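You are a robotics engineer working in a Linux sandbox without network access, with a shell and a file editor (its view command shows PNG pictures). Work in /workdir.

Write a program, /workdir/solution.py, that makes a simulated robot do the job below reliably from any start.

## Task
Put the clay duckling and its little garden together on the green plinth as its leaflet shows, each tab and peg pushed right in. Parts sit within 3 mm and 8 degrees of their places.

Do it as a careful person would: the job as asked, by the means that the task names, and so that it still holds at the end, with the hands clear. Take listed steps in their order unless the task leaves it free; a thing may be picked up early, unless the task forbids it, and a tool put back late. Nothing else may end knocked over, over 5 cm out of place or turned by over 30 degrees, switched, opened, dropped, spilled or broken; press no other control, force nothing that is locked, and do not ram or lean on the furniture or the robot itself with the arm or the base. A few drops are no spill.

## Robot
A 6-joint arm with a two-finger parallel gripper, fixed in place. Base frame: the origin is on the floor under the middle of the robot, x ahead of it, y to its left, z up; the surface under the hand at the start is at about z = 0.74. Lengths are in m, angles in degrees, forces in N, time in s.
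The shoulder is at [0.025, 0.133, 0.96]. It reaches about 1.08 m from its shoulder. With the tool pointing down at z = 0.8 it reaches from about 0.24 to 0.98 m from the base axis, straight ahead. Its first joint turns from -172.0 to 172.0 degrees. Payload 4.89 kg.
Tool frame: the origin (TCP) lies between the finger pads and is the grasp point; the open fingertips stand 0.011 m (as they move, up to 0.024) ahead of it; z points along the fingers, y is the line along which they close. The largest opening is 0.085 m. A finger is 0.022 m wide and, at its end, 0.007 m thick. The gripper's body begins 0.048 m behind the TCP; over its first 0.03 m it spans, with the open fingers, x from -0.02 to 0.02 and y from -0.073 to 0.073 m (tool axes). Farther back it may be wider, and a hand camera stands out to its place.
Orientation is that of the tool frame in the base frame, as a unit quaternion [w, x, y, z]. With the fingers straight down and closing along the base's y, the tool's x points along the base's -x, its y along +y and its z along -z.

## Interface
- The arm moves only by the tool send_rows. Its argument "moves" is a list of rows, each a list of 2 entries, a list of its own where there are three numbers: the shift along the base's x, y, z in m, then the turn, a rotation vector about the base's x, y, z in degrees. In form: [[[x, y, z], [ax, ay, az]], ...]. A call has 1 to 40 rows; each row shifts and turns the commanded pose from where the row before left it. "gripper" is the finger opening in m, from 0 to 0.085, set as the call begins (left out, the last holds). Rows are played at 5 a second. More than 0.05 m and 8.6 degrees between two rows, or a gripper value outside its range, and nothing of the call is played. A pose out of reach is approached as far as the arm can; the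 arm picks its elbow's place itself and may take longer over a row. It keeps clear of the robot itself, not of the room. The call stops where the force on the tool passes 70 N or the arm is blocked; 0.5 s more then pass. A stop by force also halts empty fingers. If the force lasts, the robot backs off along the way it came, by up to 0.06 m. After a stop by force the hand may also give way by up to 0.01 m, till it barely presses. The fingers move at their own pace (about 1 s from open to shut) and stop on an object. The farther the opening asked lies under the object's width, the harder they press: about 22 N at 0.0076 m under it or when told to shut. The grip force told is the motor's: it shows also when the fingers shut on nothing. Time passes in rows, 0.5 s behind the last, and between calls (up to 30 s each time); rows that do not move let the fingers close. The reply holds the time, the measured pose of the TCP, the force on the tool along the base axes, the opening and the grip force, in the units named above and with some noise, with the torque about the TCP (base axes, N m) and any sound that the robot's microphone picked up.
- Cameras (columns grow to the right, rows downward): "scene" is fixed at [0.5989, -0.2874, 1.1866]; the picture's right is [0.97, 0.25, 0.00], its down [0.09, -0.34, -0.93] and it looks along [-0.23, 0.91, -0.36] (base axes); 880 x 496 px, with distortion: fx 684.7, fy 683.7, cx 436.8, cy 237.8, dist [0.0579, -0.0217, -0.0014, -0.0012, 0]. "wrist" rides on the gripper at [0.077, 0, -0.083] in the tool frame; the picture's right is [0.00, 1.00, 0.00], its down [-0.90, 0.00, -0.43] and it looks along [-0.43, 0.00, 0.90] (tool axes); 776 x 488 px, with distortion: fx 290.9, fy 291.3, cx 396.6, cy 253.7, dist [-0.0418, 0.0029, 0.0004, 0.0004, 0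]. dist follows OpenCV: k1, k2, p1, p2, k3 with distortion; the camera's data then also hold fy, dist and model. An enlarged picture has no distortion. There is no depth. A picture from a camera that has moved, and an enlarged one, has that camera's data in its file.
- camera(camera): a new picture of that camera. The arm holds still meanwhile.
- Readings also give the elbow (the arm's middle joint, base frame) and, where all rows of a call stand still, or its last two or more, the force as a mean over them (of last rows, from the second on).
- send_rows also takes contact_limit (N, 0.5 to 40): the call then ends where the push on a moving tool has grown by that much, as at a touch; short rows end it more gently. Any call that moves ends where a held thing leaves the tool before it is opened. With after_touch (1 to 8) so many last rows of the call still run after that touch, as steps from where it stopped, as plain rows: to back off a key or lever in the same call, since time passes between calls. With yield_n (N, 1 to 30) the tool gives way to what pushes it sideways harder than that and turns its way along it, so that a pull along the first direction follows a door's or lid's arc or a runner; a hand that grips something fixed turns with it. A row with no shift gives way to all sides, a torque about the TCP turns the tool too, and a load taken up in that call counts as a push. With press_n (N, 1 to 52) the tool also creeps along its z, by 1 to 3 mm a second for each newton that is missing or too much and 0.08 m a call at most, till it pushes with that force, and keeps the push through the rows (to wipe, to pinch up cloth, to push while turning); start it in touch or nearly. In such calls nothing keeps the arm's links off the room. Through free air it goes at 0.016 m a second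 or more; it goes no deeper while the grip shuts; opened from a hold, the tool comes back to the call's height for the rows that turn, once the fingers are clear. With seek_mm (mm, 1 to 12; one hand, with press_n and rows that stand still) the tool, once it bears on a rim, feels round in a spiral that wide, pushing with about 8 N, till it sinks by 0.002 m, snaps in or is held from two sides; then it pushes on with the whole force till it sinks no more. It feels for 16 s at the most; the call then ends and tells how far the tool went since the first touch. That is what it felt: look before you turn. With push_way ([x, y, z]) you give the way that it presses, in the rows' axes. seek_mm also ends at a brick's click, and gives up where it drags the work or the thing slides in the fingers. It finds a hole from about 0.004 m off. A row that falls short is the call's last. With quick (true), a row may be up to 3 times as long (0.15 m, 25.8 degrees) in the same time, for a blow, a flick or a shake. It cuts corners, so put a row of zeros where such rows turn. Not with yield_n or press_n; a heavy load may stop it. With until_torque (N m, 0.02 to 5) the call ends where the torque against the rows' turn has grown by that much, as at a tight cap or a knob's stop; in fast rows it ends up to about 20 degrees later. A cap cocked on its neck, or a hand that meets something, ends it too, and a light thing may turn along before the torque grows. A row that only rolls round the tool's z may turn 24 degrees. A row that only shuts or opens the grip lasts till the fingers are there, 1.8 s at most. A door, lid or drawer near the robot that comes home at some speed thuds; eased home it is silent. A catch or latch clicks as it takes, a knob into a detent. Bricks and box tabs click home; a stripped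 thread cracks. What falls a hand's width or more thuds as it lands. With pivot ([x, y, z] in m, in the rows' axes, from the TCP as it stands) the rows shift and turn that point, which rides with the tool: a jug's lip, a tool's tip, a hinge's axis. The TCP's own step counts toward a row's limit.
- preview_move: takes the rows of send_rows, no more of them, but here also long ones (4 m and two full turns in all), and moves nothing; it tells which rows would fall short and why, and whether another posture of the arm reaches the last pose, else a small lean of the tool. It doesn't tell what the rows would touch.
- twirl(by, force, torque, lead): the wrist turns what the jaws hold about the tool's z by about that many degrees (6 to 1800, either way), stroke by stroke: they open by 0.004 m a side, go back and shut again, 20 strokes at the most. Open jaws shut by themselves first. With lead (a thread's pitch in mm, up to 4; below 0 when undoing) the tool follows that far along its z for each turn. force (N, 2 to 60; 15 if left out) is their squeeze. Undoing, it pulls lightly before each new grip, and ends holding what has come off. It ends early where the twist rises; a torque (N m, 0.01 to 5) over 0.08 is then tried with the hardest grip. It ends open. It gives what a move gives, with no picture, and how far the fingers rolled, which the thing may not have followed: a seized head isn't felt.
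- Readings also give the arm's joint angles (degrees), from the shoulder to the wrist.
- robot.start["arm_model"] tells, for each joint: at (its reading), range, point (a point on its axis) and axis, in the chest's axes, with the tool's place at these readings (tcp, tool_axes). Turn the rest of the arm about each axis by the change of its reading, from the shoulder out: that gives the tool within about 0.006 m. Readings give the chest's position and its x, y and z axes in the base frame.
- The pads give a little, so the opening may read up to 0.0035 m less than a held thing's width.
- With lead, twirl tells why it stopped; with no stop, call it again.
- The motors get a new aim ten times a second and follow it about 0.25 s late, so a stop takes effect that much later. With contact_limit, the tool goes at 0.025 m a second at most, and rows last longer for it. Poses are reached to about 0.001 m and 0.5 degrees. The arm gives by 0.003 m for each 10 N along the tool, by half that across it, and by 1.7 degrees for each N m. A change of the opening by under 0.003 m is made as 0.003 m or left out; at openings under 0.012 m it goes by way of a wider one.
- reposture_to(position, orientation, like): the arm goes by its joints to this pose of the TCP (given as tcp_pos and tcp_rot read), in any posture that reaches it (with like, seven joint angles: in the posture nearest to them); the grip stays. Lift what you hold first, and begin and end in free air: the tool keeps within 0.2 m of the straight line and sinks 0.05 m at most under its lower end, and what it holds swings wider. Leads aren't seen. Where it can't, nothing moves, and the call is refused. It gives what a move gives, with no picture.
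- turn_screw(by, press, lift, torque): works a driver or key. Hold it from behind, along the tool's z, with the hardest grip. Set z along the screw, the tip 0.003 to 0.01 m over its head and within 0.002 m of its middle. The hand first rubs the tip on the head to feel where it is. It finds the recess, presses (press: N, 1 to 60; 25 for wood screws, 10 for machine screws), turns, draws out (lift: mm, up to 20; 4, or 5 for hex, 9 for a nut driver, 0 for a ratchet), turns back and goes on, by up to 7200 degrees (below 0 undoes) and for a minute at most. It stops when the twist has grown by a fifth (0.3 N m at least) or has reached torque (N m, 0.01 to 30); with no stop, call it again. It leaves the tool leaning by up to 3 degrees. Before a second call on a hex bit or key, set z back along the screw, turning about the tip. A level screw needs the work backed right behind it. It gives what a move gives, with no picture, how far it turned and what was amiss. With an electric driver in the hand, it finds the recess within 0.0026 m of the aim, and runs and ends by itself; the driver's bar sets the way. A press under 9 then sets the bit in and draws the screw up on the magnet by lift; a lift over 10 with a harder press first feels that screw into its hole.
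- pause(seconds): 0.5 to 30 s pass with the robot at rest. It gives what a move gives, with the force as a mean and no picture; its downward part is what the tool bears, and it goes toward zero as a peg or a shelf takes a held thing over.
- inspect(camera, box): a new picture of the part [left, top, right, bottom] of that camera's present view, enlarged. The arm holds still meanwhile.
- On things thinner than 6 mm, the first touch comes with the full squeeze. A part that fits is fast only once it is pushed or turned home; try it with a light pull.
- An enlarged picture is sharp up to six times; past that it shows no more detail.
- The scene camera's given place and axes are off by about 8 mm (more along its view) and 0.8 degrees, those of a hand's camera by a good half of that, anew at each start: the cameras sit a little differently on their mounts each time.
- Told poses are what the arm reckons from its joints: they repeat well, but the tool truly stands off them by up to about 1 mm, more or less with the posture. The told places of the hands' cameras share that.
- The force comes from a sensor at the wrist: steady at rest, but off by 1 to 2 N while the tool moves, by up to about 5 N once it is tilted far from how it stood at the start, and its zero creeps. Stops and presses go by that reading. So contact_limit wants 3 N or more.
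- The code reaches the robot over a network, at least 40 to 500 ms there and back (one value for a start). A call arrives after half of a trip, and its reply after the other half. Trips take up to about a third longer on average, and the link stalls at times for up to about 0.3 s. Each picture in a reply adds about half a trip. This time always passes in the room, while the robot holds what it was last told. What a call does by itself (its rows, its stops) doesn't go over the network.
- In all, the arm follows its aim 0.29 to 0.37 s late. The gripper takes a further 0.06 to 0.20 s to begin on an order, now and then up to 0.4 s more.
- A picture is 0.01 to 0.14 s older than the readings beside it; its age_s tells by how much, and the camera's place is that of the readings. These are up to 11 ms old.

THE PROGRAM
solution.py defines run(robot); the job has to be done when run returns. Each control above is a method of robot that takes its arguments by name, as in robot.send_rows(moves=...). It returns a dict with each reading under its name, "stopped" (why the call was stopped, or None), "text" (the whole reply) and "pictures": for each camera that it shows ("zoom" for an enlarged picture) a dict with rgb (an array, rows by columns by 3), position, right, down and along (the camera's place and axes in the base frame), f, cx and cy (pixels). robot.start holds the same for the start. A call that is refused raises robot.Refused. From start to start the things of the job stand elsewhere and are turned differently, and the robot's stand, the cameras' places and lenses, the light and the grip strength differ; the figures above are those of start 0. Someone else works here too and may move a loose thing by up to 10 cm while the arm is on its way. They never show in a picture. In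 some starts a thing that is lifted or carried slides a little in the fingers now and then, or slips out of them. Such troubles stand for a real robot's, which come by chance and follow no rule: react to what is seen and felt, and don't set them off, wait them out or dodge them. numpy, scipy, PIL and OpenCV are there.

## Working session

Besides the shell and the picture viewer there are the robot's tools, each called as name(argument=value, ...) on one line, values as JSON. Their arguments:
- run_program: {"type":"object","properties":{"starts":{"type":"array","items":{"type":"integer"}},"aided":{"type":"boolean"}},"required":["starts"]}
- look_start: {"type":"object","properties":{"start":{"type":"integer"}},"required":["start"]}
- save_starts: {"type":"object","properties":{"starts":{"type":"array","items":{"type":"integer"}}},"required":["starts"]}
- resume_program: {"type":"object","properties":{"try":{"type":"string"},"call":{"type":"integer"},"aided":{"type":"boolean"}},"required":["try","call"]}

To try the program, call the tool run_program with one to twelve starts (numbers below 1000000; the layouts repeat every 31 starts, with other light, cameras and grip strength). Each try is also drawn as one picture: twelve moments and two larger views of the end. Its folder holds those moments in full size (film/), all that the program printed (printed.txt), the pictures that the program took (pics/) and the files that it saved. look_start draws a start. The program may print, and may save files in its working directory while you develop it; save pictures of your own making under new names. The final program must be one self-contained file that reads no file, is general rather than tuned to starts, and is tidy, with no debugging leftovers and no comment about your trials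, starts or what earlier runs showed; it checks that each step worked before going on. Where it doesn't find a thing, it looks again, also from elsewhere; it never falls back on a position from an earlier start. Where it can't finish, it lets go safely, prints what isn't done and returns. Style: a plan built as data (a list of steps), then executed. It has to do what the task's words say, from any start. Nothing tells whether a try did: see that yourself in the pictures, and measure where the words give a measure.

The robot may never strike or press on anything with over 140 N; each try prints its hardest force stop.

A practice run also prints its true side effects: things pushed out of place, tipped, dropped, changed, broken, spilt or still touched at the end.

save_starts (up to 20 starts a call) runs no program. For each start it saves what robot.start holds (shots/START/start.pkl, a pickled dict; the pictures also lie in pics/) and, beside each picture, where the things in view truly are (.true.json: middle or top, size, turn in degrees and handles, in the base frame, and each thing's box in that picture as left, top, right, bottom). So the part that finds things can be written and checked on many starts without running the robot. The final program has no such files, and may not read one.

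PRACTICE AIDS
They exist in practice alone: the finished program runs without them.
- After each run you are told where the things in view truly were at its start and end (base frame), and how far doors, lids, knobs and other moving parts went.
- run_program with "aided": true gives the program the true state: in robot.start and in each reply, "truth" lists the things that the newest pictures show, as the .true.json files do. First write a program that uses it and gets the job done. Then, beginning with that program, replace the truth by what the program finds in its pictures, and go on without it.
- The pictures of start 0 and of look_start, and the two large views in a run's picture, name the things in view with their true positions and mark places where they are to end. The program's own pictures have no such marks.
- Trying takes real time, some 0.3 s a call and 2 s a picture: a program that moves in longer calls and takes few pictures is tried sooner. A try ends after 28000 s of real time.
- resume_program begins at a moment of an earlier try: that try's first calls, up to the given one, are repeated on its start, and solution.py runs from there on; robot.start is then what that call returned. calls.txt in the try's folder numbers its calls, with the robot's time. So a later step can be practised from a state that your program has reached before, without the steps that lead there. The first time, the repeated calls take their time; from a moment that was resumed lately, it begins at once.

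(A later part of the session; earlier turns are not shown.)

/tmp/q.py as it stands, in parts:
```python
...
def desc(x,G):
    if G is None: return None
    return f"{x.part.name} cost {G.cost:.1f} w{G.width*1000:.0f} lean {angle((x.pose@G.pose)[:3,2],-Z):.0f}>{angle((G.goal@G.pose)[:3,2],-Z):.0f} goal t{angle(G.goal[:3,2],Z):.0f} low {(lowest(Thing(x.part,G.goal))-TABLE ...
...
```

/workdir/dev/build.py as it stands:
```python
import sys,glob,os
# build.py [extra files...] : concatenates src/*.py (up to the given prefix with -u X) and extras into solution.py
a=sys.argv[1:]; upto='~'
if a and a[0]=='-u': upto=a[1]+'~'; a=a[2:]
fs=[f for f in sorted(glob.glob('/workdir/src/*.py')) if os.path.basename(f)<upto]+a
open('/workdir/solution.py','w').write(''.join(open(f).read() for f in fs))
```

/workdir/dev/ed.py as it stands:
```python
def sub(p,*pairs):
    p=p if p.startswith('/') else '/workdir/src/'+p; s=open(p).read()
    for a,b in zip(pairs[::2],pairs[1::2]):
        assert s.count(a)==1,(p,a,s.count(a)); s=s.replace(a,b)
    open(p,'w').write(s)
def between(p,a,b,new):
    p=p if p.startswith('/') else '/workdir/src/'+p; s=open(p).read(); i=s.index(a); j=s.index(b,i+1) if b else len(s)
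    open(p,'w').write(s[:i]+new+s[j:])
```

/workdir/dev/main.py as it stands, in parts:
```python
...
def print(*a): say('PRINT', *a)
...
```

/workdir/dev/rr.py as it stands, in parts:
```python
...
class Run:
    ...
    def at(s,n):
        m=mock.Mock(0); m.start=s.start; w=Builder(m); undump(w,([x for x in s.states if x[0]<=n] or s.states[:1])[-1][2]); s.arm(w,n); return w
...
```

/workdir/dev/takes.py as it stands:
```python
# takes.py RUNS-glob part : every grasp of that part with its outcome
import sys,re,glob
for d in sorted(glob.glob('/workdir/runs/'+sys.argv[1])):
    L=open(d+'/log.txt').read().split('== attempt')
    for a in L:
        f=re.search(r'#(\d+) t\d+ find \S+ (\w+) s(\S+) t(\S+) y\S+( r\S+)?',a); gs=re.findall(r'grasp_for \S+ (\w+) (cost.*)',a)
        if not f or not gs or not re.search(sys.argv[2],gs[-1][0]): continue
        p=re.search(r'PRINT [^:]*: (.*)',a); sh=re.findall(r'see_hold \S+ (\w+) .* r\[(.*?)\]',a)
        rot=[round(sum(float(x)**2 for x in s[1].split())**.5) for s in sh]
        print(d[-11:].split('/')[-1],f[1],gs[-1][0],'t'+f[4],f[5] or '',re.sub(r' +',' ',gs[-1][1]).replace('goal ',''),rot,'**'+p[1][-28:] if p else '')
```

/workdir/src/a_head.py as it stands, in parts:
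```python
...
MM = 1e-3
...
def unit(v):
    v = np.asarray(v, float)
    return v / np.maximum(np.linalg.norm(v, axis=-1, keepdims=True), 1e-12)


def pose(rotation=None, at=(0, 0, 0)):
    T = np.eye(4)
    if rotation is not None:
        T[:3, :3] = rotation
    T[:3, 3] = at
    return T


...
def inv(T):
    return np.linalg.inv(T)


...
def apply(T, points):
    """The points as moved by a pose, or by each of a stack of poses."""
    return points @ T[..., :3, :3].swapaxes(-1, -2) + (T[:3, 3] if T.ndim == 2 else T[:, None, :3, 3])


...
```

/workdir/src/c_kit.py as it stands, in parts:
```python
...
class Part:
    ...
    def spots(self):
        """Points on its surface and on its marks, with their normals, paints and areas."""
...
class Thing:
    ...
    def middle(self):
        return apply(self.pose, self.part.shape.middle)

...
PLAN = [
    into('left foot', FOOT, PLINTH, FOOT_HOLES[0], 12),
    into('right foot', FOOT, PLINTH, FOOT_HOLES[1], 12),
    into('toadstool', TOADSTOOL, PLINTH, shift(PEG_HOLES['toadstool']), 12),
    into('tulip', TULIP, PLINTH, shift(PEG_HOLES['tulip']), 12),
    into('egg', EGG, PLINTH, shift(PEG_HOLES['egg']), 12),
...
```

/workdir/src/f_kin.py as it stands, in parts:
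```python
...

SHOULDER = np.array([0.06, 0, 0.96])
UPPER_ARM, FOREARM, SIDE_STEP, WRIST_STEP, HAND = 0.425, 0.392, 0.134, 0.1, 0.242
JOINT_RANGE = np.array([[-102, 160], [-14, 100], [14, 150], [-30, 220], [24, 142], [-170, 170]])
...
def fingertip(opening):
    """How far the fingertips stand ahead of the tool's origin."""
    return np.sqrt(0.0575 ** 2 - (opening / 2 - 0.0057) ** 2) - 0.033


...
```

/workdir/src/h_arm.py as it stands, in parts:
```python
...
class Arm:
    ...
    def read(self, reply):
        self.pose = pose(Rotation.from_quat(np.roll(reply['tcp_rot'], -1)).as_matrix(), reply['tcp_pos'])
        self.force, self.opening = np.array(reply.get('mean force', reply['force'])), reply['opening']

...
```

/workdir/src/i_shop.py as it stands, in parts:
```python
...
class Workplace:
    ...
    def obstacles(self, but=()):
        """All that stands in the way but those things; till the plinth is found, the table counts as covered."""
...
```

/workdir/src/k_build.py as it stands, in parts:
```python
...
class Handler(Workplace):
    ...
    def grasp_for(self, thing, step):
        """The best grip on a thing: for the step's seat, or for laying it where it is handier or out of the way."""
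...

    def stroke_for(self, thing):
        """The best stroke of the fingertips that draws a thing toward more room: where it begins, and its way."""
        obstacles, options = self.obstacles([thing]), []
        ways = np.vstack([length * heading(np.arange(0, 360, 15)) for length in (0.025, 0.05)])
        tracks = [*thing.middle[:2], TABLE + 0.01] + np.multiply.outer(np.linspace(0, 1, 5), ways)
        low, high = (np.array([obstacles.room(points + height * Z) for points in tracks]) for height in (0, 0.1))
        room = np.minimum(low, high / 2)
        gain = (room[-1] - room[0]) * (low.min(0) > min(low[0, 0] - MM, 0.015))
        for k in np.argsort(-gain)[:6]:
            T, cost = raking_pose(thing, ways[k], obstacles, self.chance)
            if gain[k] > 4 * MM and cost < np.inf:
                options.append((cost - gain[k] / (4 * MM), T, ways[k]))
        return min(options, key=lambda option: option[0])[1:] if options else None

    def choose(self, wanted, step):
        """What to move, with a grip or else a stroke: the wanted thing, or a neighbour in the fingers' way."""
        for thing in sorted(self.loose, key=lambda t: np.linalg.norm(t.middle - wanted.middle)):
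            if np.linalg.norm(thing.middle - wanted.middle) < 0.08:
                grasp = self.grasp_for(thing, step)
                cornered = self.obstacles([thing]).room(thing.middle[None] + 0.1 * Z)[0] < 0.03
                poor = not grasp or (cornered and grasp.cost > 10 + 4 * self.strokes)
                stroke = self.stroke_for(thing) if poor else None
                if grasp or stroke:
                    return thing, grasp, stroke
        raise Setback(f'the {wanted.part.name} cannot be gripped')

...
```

```bash
cd /workdir && cat src/c_kit.py | sed -n 1,203p; cat dev/main.py; python3 dev/takes.py '019_start39' foot; python3 dev/takes.py '019_start41' foot;  python3 dev/takes.py '01[678]_start8' foot;  python3 dev/takes.py '01[678]_start10' foot
```

```text
# ---------------------------------------------------------------- the kit

def tab(length):
    return 'wood', prism((5.4, 1.7, 0), (9.1, 4.1, 3), (9.1, 4.1, length))


def peg(length):
    return 'wood', lathe([(1.3, 0), (2.55, 3), (2.55, length)], 12)


def rounded(width, depth, radius, z):
    quarter = np.radians(np.linspace(0, 90, 7))
    return np.vstack([np.c_[sx * (width / 2 - radius) + radius * np.cos(quarter + k * np.pi / 2),
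                            sy * (depth / 2 - radius) + radius * np.sin(quarter + k * np.pi / 2), np.full(7, z)]
                      for k, (sx, sy) in enumerate(((1, 1), (-1, 1), (-1, -1), (1, -1)))])


def facing(azimuth, elevation, origin):
    """A frame whose z looks that way and whose x is level."""
    return shift(origin) @ turn(Z, azimuth + 90) @ turn(X, 90 - elevation)


def post_hole(top):
    return [('dark', slot(*SOCKET) + [0, 0, top], Z), ('dark', slot(*SOCKET), -Z)]


class Part:
    """A part of the kit.  Its z points out of its hole, its x along the width of its tab.

    It is best gripped by the pieces of its main paint, unless other points are given.  It fits its place in so many
    turns about z; if it is blind, only its underside shows how it is turned, and if it is a ball, only its stem does.
    Rests are the ways up in which it lies.
    """

    def __init__(self, name, paint, pieces, marks=(), grip=None, turns=1, rests=(), blind=False, ball=False):
        self.name, self.paint, self.shape = name, paint, Shape(pieces, marks)
        self.grip = MM * (np.vstack([points for own, points in pieces if own == paint]) if grip is None else grip)
        self.stems = [MM * points for own, points in pieces if own == 'wood']
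        self.rests = unit(np.reshape(rests, (-1, 3)))
        self.turns = np.array([turn(Z, 360 * k / turns) for k in range(turns)])
        self.round, self.blind, self.ball = turns > 2, blind, ball

    @cached_property
    def beads(self):
        return self.shape.beads(self.shape.speckle(300)[0])

    @cached_property
    def spots(self):
        """Points on its surface and on its marks, with their normals, paints and areas."""
        spots = self.shape.speckle(300)
        for paint, line, normals in self.shape.marks:
            points = (line[::len(line) // 4] + line.mean(0)) / 2
            more = points, np.tile(unit(normals.mean(0)), (4, 1)), [PAINT_NAMES.index(paint)] * 4, [50 * MM ** 2] * 4
            spots = [np.concatenate(pair) for pair in zip(spots, more)]
        return spots

    def at_rest(self, T):
        return any(angle(S[:3, :3] @ up, T[2, :3]) < 12 for up in self.rests for S in self.turns)

    def turn_between(self, A, B):
        """The angle between two of its poses, as far as it shows."""
        if self.round or self.blind:
            return angle(A[:3, 2], B[:3, 2])
        return min(turn_between(A, B @ S) for S in self.turns)


class Thing:
    """A part somewhere in the room, with how well it matched the pictures and whether it was seen from near."""

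    def __init__(self, part, T):
        self.part, self.pose, self.near = part, T, False
        self.score = self.evidence = 0

    @property
    def middle(self):
        return apply(self.pose, self.part.shape.middle)

    def hides(self, eye, points):
        rays = points - eye
        share = np.clip(rays @ (self.middle - eye) / (rays * rays).sum(1), 0, 1)
        hidden = np.linalg.norm(eye + share[:, None] * rays - self.middle, axis=1) < self.part.shape.radius
        if hidden.any():
            back = inv(self.pose)
            hidden[hidden] = self.part.shape.hides(apply(back, eye), apply(back, points[hidden]))
        return hidden


FOOT_HOLES = [shift([side * 17, -26, 22]) @ turn(Z, side * 16) for side in (-1, 1)]
PEG_HOLES = {'toadstool': (-56, -30, 22), 'egg': (56, -30, 22), 'tulip': (58, 42, 22)}
BODY_HOLES = [facing(azimuth, elevation, (0, 0, 21.5)) for azimuth, elevation in ((90, 35), (0, 30), (180, 30))]
BEAK_HOLE = facing(-90, 18.5, (0, -20.6, 17.4))
POST_TOP, SOCKET = 123, (10.6, 6.6)

PLINTH = Part('plinth', 'green', [
    ('green', np.vstack([rounded(154, 116, 16, z) for z in (0, 22)])),
    ('wood', prism((10, 6, 22), (10, 6, POST_TOP - 4), (6, 2.5, POST_TOP)) + [0, 10, 0])],
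    [('dark', circle(*at, 2.9), Z) for at in PEG_HOLES.values()]
    + [('dark', apply(hole, slot(9.7, 4.7)), Z) for hole in FOOT_HOLES] + [('green', rounded(154, 116, 16, 22), Z)])
FOOT = Part('foot', 'orange', [
    tab(15),
    ('orange', np.vstack([blob([0, 4, 16.9], [6.8, 6.9, 6.4], 100), blob([0, -3.5, 17.3], [8, 6.9, 6.8], 100)])),
    ('orange', blob([0, -6.9, 16.7], [11.4, 7.7, 6], 100)), ('orange', blob([0, -10.6, 17.2], [5.8, 4.6, 4.6], 80)),
    *[('orange', blob([x, -7.7, 16.6], [5.3, 5.5, 5.2], 80)) for x in (-6.4, 6.4)]],
    rests=[(0, 0.7, 0.71), (-0.24, 0.72, 0.65), (-0.14, 0.26, -0.96)])
TULIP = Part('tulip', 'purple', [
    peg(13), ('leaf', lathe([(6.1, 11.8), (6.5, 13.7), (3.2, 17.6)])), ('leaf', lathe([(2.9, 13), (2.9, 41)], 12)),
    ('purple', lathe([(3.1, 38.7), (8.1, 42.4), (9.3, 47.7), (9.2, 54.2), (6.7, 59.2)]))],
    turns=24, rests=[(0, 1, 0.07)])
EGG = Part('egg', 'mint', [
    peg(13), ('mint', lathe([(5.4, 11.9), (9.6, 16), (11, 23.6), (9.2, 32.1), (5, 38.2), (2.1, 40)]))],
    turns=24, rests=[(0, 0.97, -0.24), Z])
TOADSTOOL = Part('toadstool', 'red', [
    peg(13), ('cream', lathe([(6.2, 11.8), (7.1, 15), (5.9, 32)])),
    ('red', lathe([(12.3, 31.2), (13.6, 34.5), (10.6, 41.2), (7, 43.8), (2, 45)]))],
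    turns=24, rests=[(0, 0.92, 0.39), Z])
BODY = Part('body', 'white', [
    ('white', lathe([(16.5, 0), (20.5, 3.7), (23.1, 7.4), (25.5, 12.4), (26.7, 18.4), (26.7, 23.9), (26, 29.4),
                     (24.1, 35), (21.4, 39.6), (18.3, 42.8), (15.7, 44.9), (13.6, 46)], 40))],
    post_hole(46) + [('dark', *on_ball(slot(9.6, 4.5), hole, (0, 0, 23), 26.8)) for hole in BODY_HOLES]
    + [('belly', *on_ball(circle(0, 0, 0, 9.7), facing(-90, -6, (0, 0, 23)), (0, 0, 23), 26.9))],
    rests=[Z])
TAIL = Part('tail', 'white', [
    tab(18),
    ('white', lathe([(2.6, 14.9), (5.8, 17.3), (7.2, 20.4), (7.5, 24.5), (6.5, 28.5), (3.3, 36.5), (1.3, 38.9)]))],
    turns=2, rests=[(0, 0.97, 0.25)])
WING = Part('wing', 'white', [
    tab(18), ('white', blob([0, 0, 28.1], [11.5, 6.5, 13.6])), ('white', blob([0, 0, 40.1], [3.6, 3.7, 6], 60)),
    *[('white', blob([x, 0, 37], [3.1, 3.6, 6], 60)) for x in (-7.9, 7.9)]],
    grip=np.array([[11.3, 0, 28.6], [-11.3, 0, 28.6], [0, 6.4, 28.1], [0, -6.4, 28.1]]),
    turns=2, rests=[(0.3, 0.95, 0.12), (-0.25, 0.96, 0.11), (0.1, 0.97, -0.21), (-0.2, 0.97, -0.12)])
COLLAR = Part('collar', 'blue', [
    ('blue', lathe([(18.3, 0), (19, 1), (19, 6.3), (16.6, 8.6)], 32)),
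    ('blue', blob([0, -21.1, 3.5], [3.5, 3, 3.6], 60)),
    *[('blue', blob([x, -20, 3.5], [7.7, 3.9, 5], 60)) for x in (-6.3, 6.3)]],
    post_hole(8.6), rests=[Z])
HEAD = Part('head', 'white', [
    ('white', lathe([(13.2, 0), (16.5, 2.9), (18.8, 5.8), (20.8, 9.7), (21.6, 14.4), (21.7, 18.7), (21.2, 23.1),
                     (19.4, 27.4), (16.8, 31), (14.1, 33.5), (10.5, 36)], 40) * [1, 0.955, 1])],
    post_hole(36) + [('dark', *on_ball(slot(9.6, 4.8), BEAK_HOLE, (0, 0, 18), 21))]
    + [('dark', *on_ball(circle(0, 0, 0, 2.2, 8), facing(a, 23.7, (0, 0, 18)), (0, 0, 18), 21.1))
       for a in (-119.5, -60.5)],
    rests=[Z])
BEAK = Part('beak', 'yellow', [
    tab(15), ('yellow', lathe([(4.3, 14), (8, 15.5), (9.5, 18.7), (9, 23.8), (7.6, 27.5), (5.2, 29.5), (1.8, 30.9)])
              * [1, 0.63, 1])],
    turns=2, rests=[(0.06, 0.97, 0.22)])
HAT = Part('hat', 'red', [
    ('red', lathe([(21, 0), (22, 1.9), (21.2, 3.9)], 32)), ('yellow', lathe([(15, 3), (15, 8.3)], 32)),
    ('red', lathe([(14.5, 3), (14, 19.1), (13.3, 20.4), (9, 23)], 32))],
    [('dark', circle(0, 0, 23, 2.8), Z)], grip=lathe([(14.3, 13)], 48), turns=2, rests=[Z], blind=True)
BOBBLE = Part('bobble', 'pink', [peg(9), ('pink', blob([0, 0, 15.5], [8.6, 8.6, 8.5], 240))],
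              turns=24, rests=[(0, 0.89, 0.46), Z], ball=True)
LOOSE_PARTS = [FOOT, TULIP, EGG, TOADSTOOL, BODY, TAIL, WING, COLLAR, HEAD, BEAK, HAT, BOBBLE]


def board(name, paint, width, depth, height):
    top = slot(width, depth, 1) + [0, 0, height]
    return Part(name, paint, [(paint, prism((width, depth, 0), (width, depth, height)))], [(paint, top, Z)], turns=2)


TABLE = 0.74
MAT = Part('mat', 'mat', [('mat', prism((640, 300, -0.2), (640, 300, 0)))])
BLOCKS = [board('slotted block', 'block', 180, 116, 20), board('drilled block', 'block', 204, 56, 20)]
LEAFLET = Part('leaflet', 'white', [('white', prism((420, 1, 0), (420, 1, 300)))])
LEAN = turn(X, -30) @ shift([0, 0, 5 * MM])
# low and high corners in the mat's frame (m): two walls, then the other kit with its leaflet
FURNITURE = np.array([[[-1, -2, -1], [-0.34, 2, 2]], [[-2, 0.36, -1], [2, 1, 2]],
                      [[0.36, -0.145, -1], [1, 0.15, 0.025]], [[0.39, -0.135, -1], [1, 0.15, 0.09]],
                      [[0.57, -0.1, -1], [1, 0.4, 0.3]], [[0.43, 0.16, -1], [1, 0.4, 0.3]]])
WORK_AREA = np.array([[-0.334, -0.42, -1], [0.385, 0.29, 1]])

# A step puts a part on a seat in its host's frame; depth is the way from the first touch to the seat (m).
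Step = namedtuple('Step', 'name part host seat depth')


def into(name, part, host, mouth, depth):
    """The step that sinks a part so deep into a hole (mm)."""
    seat = mouth @ shift(-depth * Z)
    return Step(name, part, host, pose(seat[:3, :3], seat[:3, 3] * MM), depth * MM)


def onto_post(part, height):
    return into(part.name, part, PLINTH, shift([0, 10, POST_TOP]), POST_TOP - height)


PLAN = [
    into('left foot', FOOT, PLINTH, FOOT_HOLES[0], 12),
    into('right foot', FOOT, PLINTH, FOOT_HOLES[1], 12),
    into('toadstool', TOADSTOOL, PLINTH, shift(PEG_HOLES['toadstool']), 12),
    into('tulip', TULIP, PLINTH, shift(PEG_HOLES['tulip']), 12),
    into('egg', EGG, PLINTH, shift(PEG_HOLES['egg']), 12),
    onto_post(BODY, 22),
    into('tail', TAIL, BODY, BODY_HOLES[0] @ shift(28 * Z), 14),
    into('right wing', WING, BODY, BODY_HOLES[1] @ shift(27.6 * Z), 14),
    into('left wing', WING, BODY, BODY_HOLES[2] @ shift(27.6 * Z), 14),
    onto_post(COLLAR, 69.3),
    onto_post(HEAD, 78),
    into('beak', BEAK, HEAD, BEAK_HOLE, 11.5),
    onto_post(HAT, 114),
    into('bobble', BOBBLE, HAT, shift(23 * Z), 7),
]


# ---- dev: logging wrappers, checkpoints, resume (config in /workdir/dev/cfg.py)
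import os as _os
CFG = {}
exec(open('/workdir/dev/cfg.py').read(), CFG)
_P = {p.name: p for p in LOOSE_PARTS + BLOCKS + [PLINTH, MAT, LEAFLET]}
def dump(w):
    d = lambda t: None if t is None else (t.part.name, t.pose, t.score, t.near)
    s = {k: d(getattr(w, k)) for k in ('mat', 'leaflet', 'plinth', 'held')}
    s.update({k: [d(t) for t in getattr(w, k)] for k in ('blocks', 'loose')})
    s['done'] = {k: d(t) for k, t in w.done.items()}; s['grasp'] = w.grasp and tuple(w.grasp)
    s['plain'] = copy.deepcopy({k: v for k, v in vars(w).items() if k not in s and k not in ('robot', 'arm')})
    s['arm'] = {k: v for k, v in vars(w.arm).items() if k != 'robot'}
    return s
def undump(w, s):
    def mk(d):
        if d is None: return None
        t = Thing(_P[d[0]], d[1]); t.score, t.near = d[2:]; return t
    for k in ('mat', 'leaflet', 'plinth', 'held'): setattr(w, k, mk(s[k]))
    for k in ('blocks', 'loose'): setattr(w, k, [mk(d) for d in s[k]])
    w.done = {k: mk(d) for k, d in s['done'].items()} if 'done' in s else {st.name: mk(d) for st, d in zip(PLAN, s['built'])}
    w.grasp = s.get('grasp') and Grasp(*s['grasp'])
    vars(w).update(copy.deepcopy(s['plain'])); vars(w.arm).update(s['arm'])
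def vs_truth(w, t):
    c = [x for x in (w.robot.truth or []) if np.linalg.norm(t.middle - x['centre']) < .03 and t.part.name in x['name'] and not (t.part.name == 'hat' and 'bobble' in x['name'])]
    s = f"{t.part.name} s{t.score:.2f} t{angle(t.pose[:3, 2], Z):.1f} y{bearing(t.pose[:3, 0]):.1f}" + (f" r{np.degrees(np.arcsin(t.pose[2, 0])):.0f}" if t.part is WING else '')
    if c:
        x = min(c, key=lambda x: np.linalg.norm(t.middle - x['centre'])); s += f" [e{((t.middle - x['centre']) * 1000).round(1)} t{x.get('tilt')} y{x.get('yaw')}]"
    return s
def wrap(cls, name, after=None, before=None):
    if not hasattr(cls, name): return
    f = getattr(cls, name)
    def g(self, *a, **k):
        t0 = _time.process_time(); b = before(self, *a, **k) if before else None
        r = f(self, *a, **k)
        if after:
            m = after(self, r, b, *a, **k)
            if m: say(f"#{self.robot.n} t{self.robot.t:.0f} {name} ({_time.process_time() - t0:.1f}s) {m}")
        return r
    setattr(cls, name, g)
def _ck(w, step=None):
    n = step.name if step else 'end'; w.robot.put('state', n, (w.robot.n, dump(w))); say(f"#{w.robot.n} t{w.robot.t:.0f} == attempt {n}")
def _hd(A, B):
    return f"d{(B[:3, 3] - A[:3, 3]) * 1000} r{np.degrees(rotvec(B @ inv(A)))}"
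def _g(t, g):
    return 'None' if g is None else f"{t.part.name} cost {g.cost:.1f} w{g.width * 1000:.1f} lean {angle((t.pose @ g.pose)[:3, 2], -Z):.0f}>{angle((g.goal @ g.pose)[:3, 2], -Z):.0f} goal z{g.goal[2, 3]:.3f} t{angle(g.goal[:3, 2], Z):.0f} y{g.pose[:3, 1]}"
wrap(Builder, 'regain', before=_ck)
wrap(Builder, 'survey', lambda w, r, b, *a: w.robot.put('state', 'survey', (w.robot.n, dump(w))) or '; '.join(vs_truth(w, t) for t in [w.plinth] + w.loose))
wrap(Builder, 'find', lambda w, r, b, *a: w.robot.put('state', 'found', (w.robot.n, dump(w))) or vs_truth(w, r))
wrap(Builder, 'grasp_for', lambda w, g, b, t, *a: _g(t, g))
wrap(Builder, 'stroke_for', lambda w, r, b, t: 'None' if r is None else f'{t.part.name} way{r[1] * 1000} z{r[0][:3, 2]} y{r[0][:3, 1]} at{apply(inv(w.mat.pose), t.middle) * 1000}')
wrap(Builder, 'as_held', lambda w, g, b, *a: 'None' if g is None else f"cost {g.cost:.1f}")
wrap(Builder, 'take', lambda w, r, b, *a: f"opening {w.arm.opening * 1000:.1f}")
wrap(Builder, 'see_hold', lambda w, r, b, *a, **k: f'{r} ' + vs_truth(w, w.held) + ' ' + _hd(b, w.hold), lambda w, *a, **k: w.hold)
wrap(Builder, 'read_socket', lambda w, r, b, *a, **k: vs_truth(w, w.carried()))
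wrap(Builder, 'follow', lambda w, r, b, f, *a, **k: f'{r} ' + vs_truth(w, f) + ' ' + _hd(b, f.pose), lambda w, f, *a, **k: f.pose)
wrap(Builder, 'compare', lambda w, r, b, st, t, *a: vs_truth(w, t) + ' | ' + vs_truth(w, w.host(st)) + ' err %.1f %.1f %.1f' % tuple(np.array(w.seat_error(st, t)) * [1000, 1000, 1]))
wrap(Builder, 'lay_down', lambda w, r, b, *a: vs_truth(w, w.loose[-1]))
wrap(Builder, 'review', before=lambda w: say(f'#{w.robot.n} t{w.robot.t:.0f} == attempt review'))
def _f0(a, d, *x, **k): a.trace = (d, a.pose[:3, 3], [])
def _f1(a, r, b, *x, **k):
    tr = a.trace[2]; a.trace = None; return f"gone {r * 1000:.1f}/{x[1] * 1000:.1f}: " + ' '.join(tr)
wrap(Arm, 'feel', _f1, _f0)
def _play(a, r, b, *x, **k):
    tr = getattr(a, 'trace', None)
    if tr:
        f = a.force - a.tare; p = -f @ tr[0]; tr[2].append(f"{(a.pose[:3, 3] - tr[1]) @ tr[0] * 1000:.1f}:{p:.1f}/{np.linalg.norm(f + p * tr[0]):.1f}")
wrap(Arm, 'play', _play)
def print(*a): say('PRINT', *a)
_run, _init = run, Builder.__init__
def run(robot):
    r = Rec(robot); saved = None
    if CFG.get('resume'):
        d, n = CFG['resume']
        with open(f'/workdir/runs/{d}/rec.pkl', 'rb') as f:
            while True:
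                x = _pk.load(f)
                if x[0] == 'start': r.start = x[2]; r.put(*x)
                if x[0] == 'state' and x[2][0] == n: saved = x[2][1]; r.n = n; break
    def init(w, robot):
        _init(w, robot)
        if saved: undump(w, saved)
    Builder.__init__ = init
    if CFG.get('only'): PLAN[:] = [s for s in PLAN if s.name in CFG['only']]
    try:
        if CFG.get('patch'): exec(CFG['patch'], globals())
        _run(r)
        say('END ok')
    except Exception:
        say(_tb.format_exc())
    say('time', r.t, 'wall', r.wall, 'cpu', _time.process_time(), 'rss', __import__('resource').getrusage(0).ru_maxrss // 1000)
019_start39 30 foot t48.7  cost 5.3 w22.3 lean 3>3 z0.741 t49 y[-0.92 -0.38 -0. ] [1] 
019_start39 56 foot t49.6  cost 3.8 w22.3 lean 53>3 z0.750 t0 y[ 0.92 0.38 -0. ] [1, 2, 0] 
019_start39 97 foot t45.3  cost 11.1 w22.0 lean 37>37 z0.741 t45 y[ 0.91 0.29 -0.3 ] [1] **he held thing left the tool)
019_start39 127 foot t162.9  cost 22.0 w23.2 lean 31>60 z0.753 t74 y[-0.99 -0.13 -0. ] [] **the fingers missed the foot
019_start39 143 foot t163.1  cost 24.1 w23.1 lean 30>61 z0.753 t74 y[-0.99 0.04 0.16] [] **the fingers missed the foot
019_start39 159 foot t162.6  cost 26.7 w23.2 lean 30>60 z0.750 t74 y[-0.99 -0.07 0.13] [] **the fingers missed the foot
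019_start39 173 foot t162.7  cost 29.6 w22.5 lean 15>61 z0.758 t89 y[-0.93 0.3 0.22] [0] **ot has turned in the fingers
019_start39 218 foot t162.8  cost 31.0 w22.2 lean 30>64 z0.758 t74 y[-0.9 0.37 0.23] [] **the fingers missed the foot
019_start39 233 foot t148.9  cost 29.2 w21.6 lean 15>63 z0.760 t94 y[-0.87 0.01 -0.5 ] [7] 
019_start39 268 foot t162.7  cost 30.4 w24.4 lean 22>62 z0.755 t79 y[-0.79 -0.61 -0.05] [3] **he held thing left the tool)
019_start39 298 foot t162.7  cost 29.4 w25.2 lean 52>52 z0.760 t79 y[0.42 0.89 0.18] [2] 
019_start39 328 foot t163.2  cost 33.7 w22.3 lean 8>61 z0.764 t94 y[-0.92 -0.38 0. ] [1] 
019_start39 356 foot t49.7  cost 7.2 w22.7 lean 52>3 z0.751 t0 y[0.95 0.31 0.02] [1, 0, 1] 
019_start41 30 foot t49.5  cost 9.7 w22.3 lean 8>16 z0.744 t45 y[ 0.92 0.38 -0. ] [1] 
019_start41 49 foot t44.9  cost 3.9 w23.3 lean 45>0 z0.751 t0 y[-1. 0. -0.] [0, 1, 1] 
019_start41 93 foot t49.5  cost 16.7 w22.9 lean 45>45 z0.742 t49 y[-0.97 -0.26 0. ] [] **he held thing left the tool)
016_start8 31 foot t48.7  cost 4.1 w22.3 lean 3>3 z0.741 t49 y[-0.92 -0.38 0. ] [2] 
016_start8 50 foot t49.9  cost 3.8 w22.3 lean 0>0 z0.742 t50 y[-0.92 -0.38 0.07] [1] 
016_start8 71 foot t50.0  cost 3.7 w22.3 lean 53>3 z0.751 t0 y[ 0.92 0.38 -0. ] [1, 2, 0] 
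016_start8 115 foot t45.6  cost 9.8 w21.7 lean 37>38 z0.741 t46 y[ 0.85 0.37 -0.37] [3] 
016_start8 138 foot t45.4  cost 4.5 w23.3 lean 53>7 z0.750 t0 y[1. 0. 0.] [1, 0, 1] 
018_start8 31 foot t48.1  cost 5.1 w22.3 lean 3>3 z0.741 t48 y[-0.92 -0.38 0. ] [2] 
018_start8 51 foot t48.9  cost 3.8 w22.3 lean 53>4 z0.750 t0 y[0.92 0.38 0. ] [2, 0, 1] 
018_start8 93 foot t45.5  cost 11.4 w22.1 lean 37>37 z0.741 t46 y[ 0.91 0.29 -0.29] [1] 
018_start8 118 foot t45.4  cost 4.5 w23.3 lean 52>7 z0.750 t0 y[ 1. 0. -0.] [1, 1, 1] 
016_start10 30 foot t49.4  cost 8.6 w22.3 lean 3>3 z0.742 t49 y[0.92 0.38 0. ] [1] 
016_start10 51 foot t49.7  cost 8.0 w23.5 lean 53>3 z0.751 t0 y[ 0.87 0.5 -0. ] [6] 
016_start10 77 foot t49.1  cost 6.9 w22.4 lean 0>0 z0.741 t49 y[ 0.92 0.39 -0.09] [2] 
016_start10 96 foot t49.3  cost 8.1 w23.5 lean 53>4 z0.751 t0 y[0.87 0.5 0. ] [12] 
016_start10 123 foot t49.4  cost 7.9 w23.5 lean 53>4 z0.751 t0 y[0.87 0.5 0. ] [11] 
016_start10 150 foot t49.2  cost 7.0 w22.4 lean 0>0 z0.741 t49 y[ 0.93 0.36 -0.06] [2] 
016_start10 171 foot t49.3  cost 7.9 w23.5 lean 53>4 z0.751 t0 y[ 0.87 0.5 -0. ] [12] 
016_start10 199 foot t49.3  cost 7.7 w22.9 lean 45>5 z0.751 t0 y[-0.96 -0.28 -0.05] [1, 1, 1] **ot has turned in the fingers
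016_start10 234 foot t49.6  cost 8.7 w22.3 lean 3>3 z0.742 t50 y[-0.92 -0.38 0. ] [1, 1] 
016_start10 254 foot t49.0  cost 6.6 w22.4 lean 0>0 z0.741 t49 y[ 0.93 0.37 -0.06] [3] 
016_start10 273 foot t49.4  cost 8.6 w22.4 lean 7>12 z0.744 t45 y[ 0.92 0.39 -0.09] [2] 
016_start10 301 foot t45.1  cost 5.9 w23.2 lean 0>0 z0.741 t45 y[-1. 0.05 -0.05] [9] 
016_start10 328 foot t49.3  cost 4.4 w22.4 lean 53>3 z0.751 t0 y[ 0.92 -0.38 0. ] [1, 3, 1] **ot has turned in the fingers
016_start10 365 foot t49.2  cost 5.1 w22.4 lean 0>0 z0.741 t49 y[ 0.91 -0.39 0.11] [2, 1] 
017_start10 30 foot t49.3  cost 9.7 w22.3 lean 8>16 z0.744 t45 y[ 0.92 0.38 -0. ] [1] 
017_start10 53 foot t45.2  cost 3.9 w23.3 lean 45>0 z0.750 t0 y[-1. 0. 0.] [1, 1, 2] 
017_start10 96 foot t49.4  cost 18.3 w22.9 lean 45>45 z0.742 t49 y[-0.97 -0.26 0. ] [] **the fingers missed the foot
017_start10 182 foot t75.3  cost 19.6 w21.9 lean 45>45 z0.744 t75 y[ 0.11 -0.72 -0.69] [5] 
017_start10 209 foot t76.0  cost 22.5 w25.9 lean 7>62 z0.742 t48 y[ 0.41 -0.48 0.78] [1] 
017_start10 235 foot t49.2  cost 6.4 w22.7 lean 52>3 z0.750 t0 y[ 0.95 0.33 -0.01] [2, 1, 1] 
```

```bash
cd /workdir && cat > /tmp/e.py <<'EOF'
exec(open('/workdir/dev/ed.py').read())
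sub('k_build.py',
'''    def stroke_for(self, thing):
        """The best stroke of the fingertips that draws a thing toward more room: where it begins, and its way."""
''',
'''    @staticmethod
    def hand_room(points, obstacles):
        """How far the hand, over points on the table, is from tall things and from the end of its easy reach."""
        return np.minimum(obstacles.room(points + 0.1 * Z), EASY_REACH - np.hypot(*(points - SHOULDER).T[:2]))

    def stroke_for(self, thing):
        """The best stroke of the fingertips that draws a thing toward more room: where it begins, and its way."""
''',
'''        low, high = (np.array([obstacles.room(points + height * Z) for points in tracks]) for height in (0, 0.1))
        room = np.minimum(low, high / 2)
''',
'''        low, high = np.swapaxes([(obstacles.room(at), self.hand_room(at, obstacles)) for at in tracks], 0, 1)
        room = np.minimum(low, high / 2)
''',
'''                cornered = self.obstacles([thing]).room(thing.middle[None] + 0.1 * Z)[0] < 0.03
''',
'''                cornered = self.hand_room(thing.middle[None], self.obstacles([thing]))[0] < 0.03
''')
sub('f_kin.py','''SHOULDER = np.array([0.06, 0, 0.96])
''','''SHOULDER, EASY_REACH = np.array([0.06, 0, 0.96]), 1.01
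''')
EOF
python3 /tmp/e.py; cat > /tmp/d2.py <<'EOF'
exec(open('/tmp/q.py').read().split("if __name__")[0])
for d,ns in (('019_start41',(93,125)),('019_start39',(97,127))):
    R=Run(d,False); st=PLAN[1]
    for n in ns:
        w=R.at(n); M=w.mat.pose
        t=max([t for t in w.loose if t.part is st.part],key=lambda t:np.hypot(*(t.middle-SHOULDER)[:2]))
        G=w.grasp_for(t,st); print(d,n,'r',np.hypot(*(t.middle-SHOULDER)[:2]),apply(inv(M),t.middle)*1000,'stem',M[:3,:3].T@-t.pose[:3,2],desc(t,G))
        t0=time.time(); sk=w.stroke_for(t)
        if sk:
            T=inv(M)@sk[0]; c=apply(T,np.array([[x,y,fingertip(0)/MM] for x in(-11,11) for y in (-7,7)])*MM); p=apply(inv(M)@t.pose,t.part.spots[0]); cr=np.average(p,0,np.exp(p[:,2]/MM))
            print('    rake z',T[:3,2],'y',T[:3,1],'way',M[:3,:3].T@sk[1]*1000,'low corner',c[c[:,2].argsort()[:2]].mean(0)*1000,'crest',cr*1000,'extent',p.min(0)*1000,p.max(0)*1000,time.time()-t0, 'out',M[:3,:3].T@unit((t.middle-SHOULDER)*[1,1,0]))
        else: print('    no stroke')
EOF
python3 /tmp/d2.py
```

```text
019_start41 93 r 1.0332091938990273 [-190.24  224.97    7.92] stem [-0.16 -0.74 -0.65] foot cost 16.7 w23 lean 45>45 goal t49 low 0 spare 1.3 y[-0.97 -0.26  0.  ]
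    rake z [ 0.    0.72 -0.69] y [-0.    0.69  0.72] way [-25.01 -43.3   -0.01] low corner [-182.65  241.39   14.91] crest [-192.23  224.79   20.91] extent [-198.74  213.82    0.21] [-176.15  239.08   21.97] 0.8312423229217529 out [-0.25  0.97 -0.  ]
019_start41 125 r 1.0867481724951253 [-179.66  282.19   10.41] stem [ 0.14 -0.27  0.95] None
    no stroke
019_start39 97 r 1.034958221416154 [-239.25  213.23    7.04] stem [-0.21 -0.68 -0.7 ] foot cost 11.1 w22 lean 37>37 goal t45 low 0 spare 1.4 y[ 0.91  0.29 -0.3 ]
    rake z [-0.19  0.69 -0.69] y [-0.18  0.67  0.72] way [ 25.01 -43.3    0.02] low corner [-249.41  228.85   14.2 ] crest [-239.72  212.06   20.2 ] extent [-248.39  202.74   -0.25] [-225.91  227.1    21.25] 0.898561954498291 out [-0.3   0.95 -0.  ]
019_start39 127 r 0.8238220832389697 [96.31 50.11 11.54] stem [-0.24  0.18  0.96] foot cost 22.0 w23 lean 31>60 goal t74 low 3 spare 0.5 y[-0.99 -0.13 -0.  ]
    rake z [ 0.02 -0.   -1.  ] y [-1.   -0.   -0.02] way [-12.92 -48.3    0.01] low corner [99.54 64.05 16.68] crest [96.   50.84 22.68] extent [84.92 38.6  -0.5 ] [109.98  61.38  23.71] 8.088554859161377 out [ 0.03  1.   -0.  ]
```

```bash
cd /workdir && echo "only=['left foot','right foot']" > dev/cfg.py && python3 dev/build.py dev/harness.py dev/main.py && cat dev/harness.py | head -60; ls runs | tail -5; df -h /workdir | tail -1
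```

```text
# ================================================================ development harness (not part of the final program)
import pickle as _pk, builtins as _b, traceback as _tb, time as _time
_log = open('log.txt', 'w', buffering=1)
def say(*a): _b.print(*a, file=_log)
np.set_printoptions(precision=2, suppress=True, linewidth=200)
class Rec:
    def __init__(s, robot):
        s.r, s.f, s.n, s.t, s.truth = robot, open('rec.pkl', 'wb'), 0, 0, robot.start.get('truth')
        s.wall = {}
        s.start, s.Refused = robot.start, robot.Refused
        s.put('start', {}, dict(robot.start))
    def put(s, *x): _pk.dump(x, s.f); s.f.flush()
    def __getattr__(s, name):
        def call(**k):
            t0 = _time.time(); r = getattr(s.r, name)(**k); s.wall[name] = s.wall.get(name, 0) + _time.time() - t0; s.n += 1; s.t = r.get('t', s.t); s.truth = r.get('truth', s.truth); s.put(name, k, dict(r)); return r
        return call
def state(w):
    d = lambda t: None if t is None else (t.part.name, t.pose, t.score)
    return dict(mat=d(w.mat), leaflet=d(w.leaflet), plinth=d(w.plinth), held=d(w.held), blocks=[d(t) for t in w.blocks], built=[d(t) for t in w.built],
                loose=[d(t) for t in w.loose], mounts=dict(w.mounts), gains=copy.deepcopy(w.gains), tool=w.arm.pose, opening=w.arm.opening)
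019_start42
019_start43
019_start44
019_start45
019_start46
/dev/vda        252G   20G   62G  25% /
```

run_program(starts=[8,10,39,41,70,72], aided=true)

```text
start 8: the program ran to its end; ended at 758 s after 333 calls; force stops 0; side effects: none; picture: runs/020_start8/film.png
truly, at the start (base frame, m): green plinth middle [0.676, 0.458, 0.802], turned 46.0 degrees; duckling foot middle [0.512, 0.553, 0.748], turned 158.0 degrees; duckling foot middle [0.538, 0.919, 0.748], turned 118.0 degrees; clay toadstool middle [0.3, 0.764, 0.762], turned -162.0 degrees; clay tulip middle [0.601, 0.683, 0.747], turned 18.0 degrees; egg ornament middle [0.709, 0.588, 0.76], turned 38.0 degrees; duckling body middle [0.417, 0.366, 0.763], turned 123.0 degrees; duckling wing middle [0.425, 0.758, 0.746], turned 42.0 degrees; duckling wing middle [0.523, 0.395, 0.747], turned 139.0 degrees; duckling tail middle [0.336, 0.579, 0.747], turned -148.0 degrees; bow collar middle [0.823, 0.496, 0.745], turned 59.0 degrees; duckling head middle [0.625, 0.608, 0.758], turned 57.0 degrees; duckling beak middle [0.277, 0.684, 0.745], turned -28.0 degrees; duckling hat middle [0.765, 0.556, 0.751], turned 158.0 degrees; hat bobble middle [0.655, 0.692, 0.752], turned 132.0 degrees
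truly, at the end (base frame, m): green plinth middle [0.676, 0.458, 0.802], turned 46.0 degrees; duckling foot middle [0.684, 0.426, 0.762], turned 30.0 degrees; duckling foot middle [0.709, 0.451, 0.762], turned 62.0 degrees; clay toadstool middle [0.3, 0.764, 0.762], turned -162.0 degrees; clay tulip middle [0.601, 0.683, 0.747], turned 18.0 degrees; egg ornament middle [0.709, 0.588, 0.76], turned 38.0 degrees; duckling body middle [0.417, 0.366, 0.763], turned 123.0 degrees; duckling wing middle [0.425, 0.758, 0.746], turned 42.0 degrees; duckling wing middle [0.523, 0.395, 0.747], turned 139.0 degrees; duckling tail middle [0.336, 0.579, 0.747], turned -148.0 degrees; bow collar middle [0.823, 0.496, 0.745], turned 59.0 degrees; duckling head middle [0.625, 0.608, 0.758], turned 57.0 degrees; duckling beak middle [0.277, 0.684, 0.745], turned -28.0 degrees; duckling hat middle [0.765, 0.556, 0.751], turned 158.0 degrees; hat bobble middle [0.655, 0.692, 0.752], turned 132.0 degrees; slotted drying block middle [0.404, 0.673, 0.75], turned -45.0 degrees

start 10: the program ran to its end; ended at 496 s after 221 calls; force stops 0; side effects: none; picture: runs/020_start10/film.png
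truly, at the start (base frame, m): green plinth middle [0.529, 0.531, 0.802], turned -46.0 degrees; duckling foot middle [0.395, 0.524, 0.748], turned 106.0 degrees; duckling foot middle [0.581, 0.893, 0.748], turned 110.0 degrees; clay toadstool middle [0.254, 0.681, 0.762], turned -112.0 degrees; clay tulip middle [0.658, 0.484, 0.747], turned 155.0 degrees; egg ornament middle [0.702, 0.617, 0.76], turned -22.0 degrees; duckling body middle [0.745, 0.527, 0.763], turned -37.0 degrees; duckling wing middle [0.654, 0.579, 0.746], turned 3.0 degrees; duckling wing middle [0.603, 0.619, 0.746], turned 93.0 degrees; duckling tail middle [0.61, 0.702, 0.746], turned 86.0 degrees; bow collar middle [0.647, 0.332, 0.745], turned -6.0 degrees; duckling head middle [0.572, 0.29, 0.758], turned -177.0 degrees; duckling beak middle [0.337, 0.575, 0.745], turned -110.0 degrees; duckling hat middle [0.472, 0.396, 0.751], turned 107.0 degrees; hat bobble middle [0.581, 0.771, 0.752], turned 126.0 degrees
truly, at the end (base frame, m): green plinth middle [0.529, 0.531, 0.802], turned -46.0 degrees; duckling foot middle [0.496, 0.523, 0.762], turned -62.0 degrees; duckling foot middle [0.521, 0.498, 0.762], turned -29.0 degrees; clay toadstool middle [0.254, 0.681, 0.762], turned -112.0 degrees; clay tulip middle [0.658, 0.484, 0.747], turned 155.0 degrees; egg ornament middle [0.702, 0.617, 0.76], turned -22.0 degrees; duckling body middle [0.745, 0.527, 0.763], turned -37.0 degrees; duckling wing middle [0.654, 0.579, 0.746], turned 3.0 degrees; duckling wing middle [0.603, 0.619, 0.746], turned 93.0 degrees; duckling tail middle [0.61, 0.702, 0.746], turned 86.0 degrees; bow collar middle [0.647, 0.332, 0.745], turned -6.0 degrees; duckling head middle [0.572, 0.29, 0.758],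 turned -177.0 degrees; duckling beak middle [0.337, 0.575, 0.745], turned -110.0 degrees; duckling hat middle [0.472, 0.396, 0.751], turned 107.0 degrees; hat bobble middle [0.581, 0.771, 0.752], turned 126.0 degrees; carousel bunny middle [0.764, 0.237, 0.786], turned -45.0 degrees

start 39: the program ran to its end; ended at 1240 s after 326 calls; force stops 0; side effects: none; picture: runs/020_start39/film.png
truly, at the start (base frame, m): green plinth middle [0.676, 0.458, 0.802], turned 46.0 degrees; duckling foot middle [0.512, 0.553, 0.748], turned 158.0 degrees; duckling foot middle [0.538, 0.919, 0.748], turned 118.0 degrees; clay toadstool middle [0.3, 0.764, 0.762], turned -162.0 degrees; clay tulip middle [0.601, 0.683, 0.747], turned 18.0 degrees; egg ornament middle [0.709, 0.588, 0.76], turned 38.0 degrees; duckling body middle [0.417, 0.366, 0.763], turned 123.0 degrees; duckling wing middle [0.425, 0.758, 0.746], turned 42.0 degrees; duckling wing middle [0.523, 0.395, 0.747], turned 139.0 degrees; duckling tail middle [0.336, 0.579, 0.747], turned -148.0 degrees; bow collar middle [0.823, 0.496, 0.745], turned 59.0 degrees; duckling head middle [0.625, 0.608, 0.758], turned 57.0 degrees; duckling beak middle [0.277, 0.684, 0.745], turned -28.0 degrees; duckling hat middle [0.765, 0.556, 0.751], turned 158.0 degrees; hat bobble middle [0.655, 0.692, 0.752], turned 132.0 degrees
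truly, at the end (base frame, m): green plinth middle [0.676, 0.458, 0.802], turned 46.0 degrees; duckling foot middle [0.684, 0.426, 0.762], turned 30.0 degrees; duckling foot middle [0.522, 0.853, 0.751], turned -126.0 degrees; clay toadstool middle [0.3, 0.764, 0.762], turned -162.0 degrees; clay tulip middle [0.601, 0.683, 0.747], turned 18.0 degrees; egg ornament middle [0.709, 0.588, 0.76], turned 38.0 degrees; duckling body middle [0.417, 0.366, 0.763], turned 123.0 degrees; duckling wing middle [0.425, 0.758, 0.746], turned 42.0 degrees; duckling wing middle [0.523, 0.395, 0.747], turned 139.0 degrees; duckling tail middle [0.336, 0.579, 0.747], turned -148.0 degrees; bow collar middle [0.823, 0.496, 0.745], turned 59.0 degrees; duckling head middle [0.625, 0.608, 0.758], turned 57.0 degrees; duckling beak middle [0.277, 0.684, 0.745], turned -28.0 degrees; duckling hat middle [0.765, 0.556, 0.751], turned 158.0 degrees; hat bobble middle [0.655, 0.692, 0.752], turned 132.0 degrees; carousel bunny middle [0.764, 0.237, 0.786], turned -45.0 degrees

start 41: the program ran to its end; ended at 445 s after 206 calls; force stops 0; side effects: none; picture: runs/020_start41/film.png
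truly, at the start (base frame, m): green plinth middle [0.529, 0.531, 0.802], turned -46.0 degrees; duckling foot middle [0.394, 0.524, 0.748], turned 106.0 degrees; clay toadstool middle [0.254, 0.681, 0.762], turned -112.0 degrees; clay tulip middle [0.657, 0.484, 0.747], turned 155.0 degrees; egg ornament middle [0.702, 0.617, 0.76], turned -22.0 degrees; duckling body middle [0.745, 0.528, 0.763], turned -37.0 degrees; duckling wing middle [0.654, 0.579, 0.746], turned 3.0 degrees; duckling wing middle [0.602, 0.619, 0.746], turned 93.0 degrees; duckling tail middle [0.61, 0.702, 0.746], turned 86.0 degrees; bow collar middle [0.647, 0.332, 0.745], turned -6.0 degrees; duckling head middle [0.572, 0.29, 0.758], turned -177.0 degrees; duckling beak middle [0.336, 0.575, 0.745], turned -110.0 degrees; duckling hat middle [0.471, 0.396, 0.751], turned 107.0 degrees; hat bobble middle [0.58, 0.772, 0.752], turned 126.0 degrees; carousel bunny middle [0.764, 0.237, 0.786], turned -45.0 degrees; carousel whale middle [0.822, 0.179, 0.786], turned -45.0 degrees
truly, at the end (base frame, m): green plinth middle [0.529, 0.531, 0.802], turned -46.0 degrees; duckling foot middle [0.496, 0.524, 0.762], turned -62.0 degrees; duckling foot middle [0.52, 0.498, 0.762], turned -30.0 degrees; clay toadstool middle [0.254, 0.681, 0.762], turned -112.0 degrees; clay tulip middle [0.657, 0.484, 0.747], turned 155.0 degrees; egg ornament middle [0.702, 0.617, 0.76], turned -22.0 degrees; duckling body middle [0.745, 0.528, 0.763], turned -37.0 degrees; duckling wing middle [0.654, 0.579, 0.746], turned 3.0 degrees; duckling wing middle [0.602, 0.619, 0.746], turned 93.0 degrees; duckling tail middle [0.61, 0.702, 0.746], turned 86.0 degrees; bow collar middle [0.647, 0.332, 0.745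], turned -6.0 degrees; duckling head middle [0.572, 0.29, 0.758], turned -177.0 degrees; duckling beak middle [0.336, 0.575, 0.745], turned -110.0 degrees; duckling hat middle [0.471, 0.396, 0.751], turned 107.0 degrees; hat bobble middle [0.58, 0.772, 0.752], turned 126.0 degrees; carousel bunny middle [0.764, 0.237, 0.786], turned -45.0 degrees

start 70: the program ran to its end; ended at 551 s after 251 calls; force stops 0; side effects: none; picture: runs/020_start70/film.png
truly, at the start (base frame, m): green plinth middle [0.676, 0.458, 0.802], turned 46.0 degrees; duckling foot middle [0.512, 0.553, 0.748], turned 158.0 degrees; duckling foot middle [0.538, 0.919, 0.748], turned 118.0 degrees; clay toadstool middle [0.3, 0.764, 0.762], turned -162.0 degrees; clay tulip middle [0.601, 0.683, 0.747], turned 18.0 degrees; egg ornament middle [0.709, 0.588, 0.76], turned 38.0 degrees; duckling body middle [0.417, 0.366, 0.763], turned 123.0 degrees; duckling wing middle [0.425, 0.758, 0.746], turned 42.0 degrees; duckling wing middle [0.523, 0.395, 0.747], turned 139.0 degrees; duckling tail middle [0.336, 0.579, 0.747], turned -148.0 degrees; bow collar middle [0.823, 0.496, 0.745], turned 59.0 degrees; duckling head middle [0.625, 0.608, 0.758], turned 57.0 degrees; duckling beak middle [0.277, 0.684, 0.745], turned -28.0 degrees; duckling hat middle [0.765, 0.556, 0.751], turned 158.0 degrees; hat bobble middle [0.655, 0.692, 0.752], turned 132.0 degrees; carousel bunny middle [0.764, 0.237, 0.786], turned -45.0 degrees
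truly, at the end (base frame, m): green plinth middle [0.676, 0.458, 0.802], turned 46.0 degrees; duckling foot middle [0.684, 0.425, 0.762], turned 29.0 degrees; duckling foot middle [0.709, 0.451, 0.762], turned 62.0 degrees; clay toadstool middle [0.3, 0.764, 0.762], turned -162.0 degrees; clay tulip middle [0.601, 0.683, 0.747], turned 18.0 degrees; egg ornament middle [0.709, 0.588, 0.76], turned 38.0 degrees; duckling body middle [0.417, 0.366, 0.763], turned 123.0 degrees; duckling wing middle [0.425, 0.758, 0.746], turned 42.0 degrees; duckling wing middle [0.523, 0.395, 0.747], turned 139.0 degrees; duckling tail middle [0.336, 0.579, 0.747], turned -148.0 degrees; bow collar middle [0.823, 0.496, 0.745], turned 59.0 degrees; duckling head middle [0.625, 0.608, 0.758], turned 57.0 degrees; duckling beak middle [0.277, 0.684, 0.745], turned -28.0 degrees; duckling hat middle [0.765, 0.556, 0.751], turned 158.0 degrees; hat bobble middle [0.655, 0.692, 0.752], turned 132.0 degrees; carousel bunny middle [0.764, 0.237, 0.786], turned -45.0 degrees

start 72: the program ran to its end; ended at 449 s after 200 calls; force stops 0; side effects: none; picture: runs/020_start72/film.png
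truly, at the start (base frame, m): green plinth middle [0.529, 0.531, 0.802], turned -46.0 degrees; duckling foot middle [0.395, 0.524, 0.748], turned 106.0 degrees; duckling foot middle [0.581, 0.893, 0.748], turned 110.0 degrees; clay toadstool middle [0.254, 0.681, 0.762], turned -112.0 degrees; clay tulip middle [0.658, 0.484, 0.747], turned 155.0 degrees; egg ornament middle [0.702, 0.617, 0.76], turned -22.0 degrees; duckling body middle [0.745, 0.527, 0.763], turned -37.0 degrees; duckling wing middle [0.654, 0.579, 0.746], turned 3.0 degrees; duckling wing middle [0.603, 0.619, 0.746], turned 93.0 degrees; duckling tail middle [0.61, 0.702, 0.746], turned 86.0 degrees; bow collar middle [0.647, 0.332, 0.745], turned -6.0 degrees; duckling head middle [0.572, 0.29, 0.758], turned -177.0 degrees; duckling beak middle [0.337, 0.575, 0.745], turned -110.0 degrees; duckling hat middle [0.472, 0.396, 0.751], turned 107.0 degrees; hat bobble middle [0.581, 0.771, 0.752], turned 126.0 degrees; slotted drying block middle [0.404, 0.673, 0.75], turned -45.0 degrees
truly, at the end (base frame, m): green plinth middle [0.529, 0.531, 0.802], turned -46.0 degrees; duckling foot middle [0.496, 0.524, 0.762], turned -61.0 degrees; duckling foot middle [0.521, 0.498, 0.762], turned -31.0 degrees; clay toadstool middle [0.254, 0.681, 0.762], turned -112.0 degrees; clay tulip middle [0.658, 0.484, 0.747], turned 155.0 degrees; egg ornament middle [0.702, 0.617, 0.76], turned -22.0 degrees; duckling body middle [0.745, 0.527, 0.763], turned -37.0 degrees; duckling wing middle [0.654, 0.579, 0.746], turned 3.0 degrees; duckling wing middle [0.603, 0.619, 0.746], turned 93.0 degrees; duckling tail middle [0.61, 0.702, 0.746], turned 86.0 degrees; bow collar middle [0.647, 0.332,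 0.745], turned -6.0 degrees; duckling head middle [0.572, 0.29, 0.758], turned -177.0 degrees; duckling beak middle [0.337, 0.575, 0.745], turned -110.0 degrees; duckling hat middle [0.472, 0.396, 0.751], turned 107.0 degrees; hat bobble middle [0.581, 0.771, 0.752], turned 126.0 degrees; carousel bunny middle [0.764, 0.237, 0.786], turned -45.0 degrees
```

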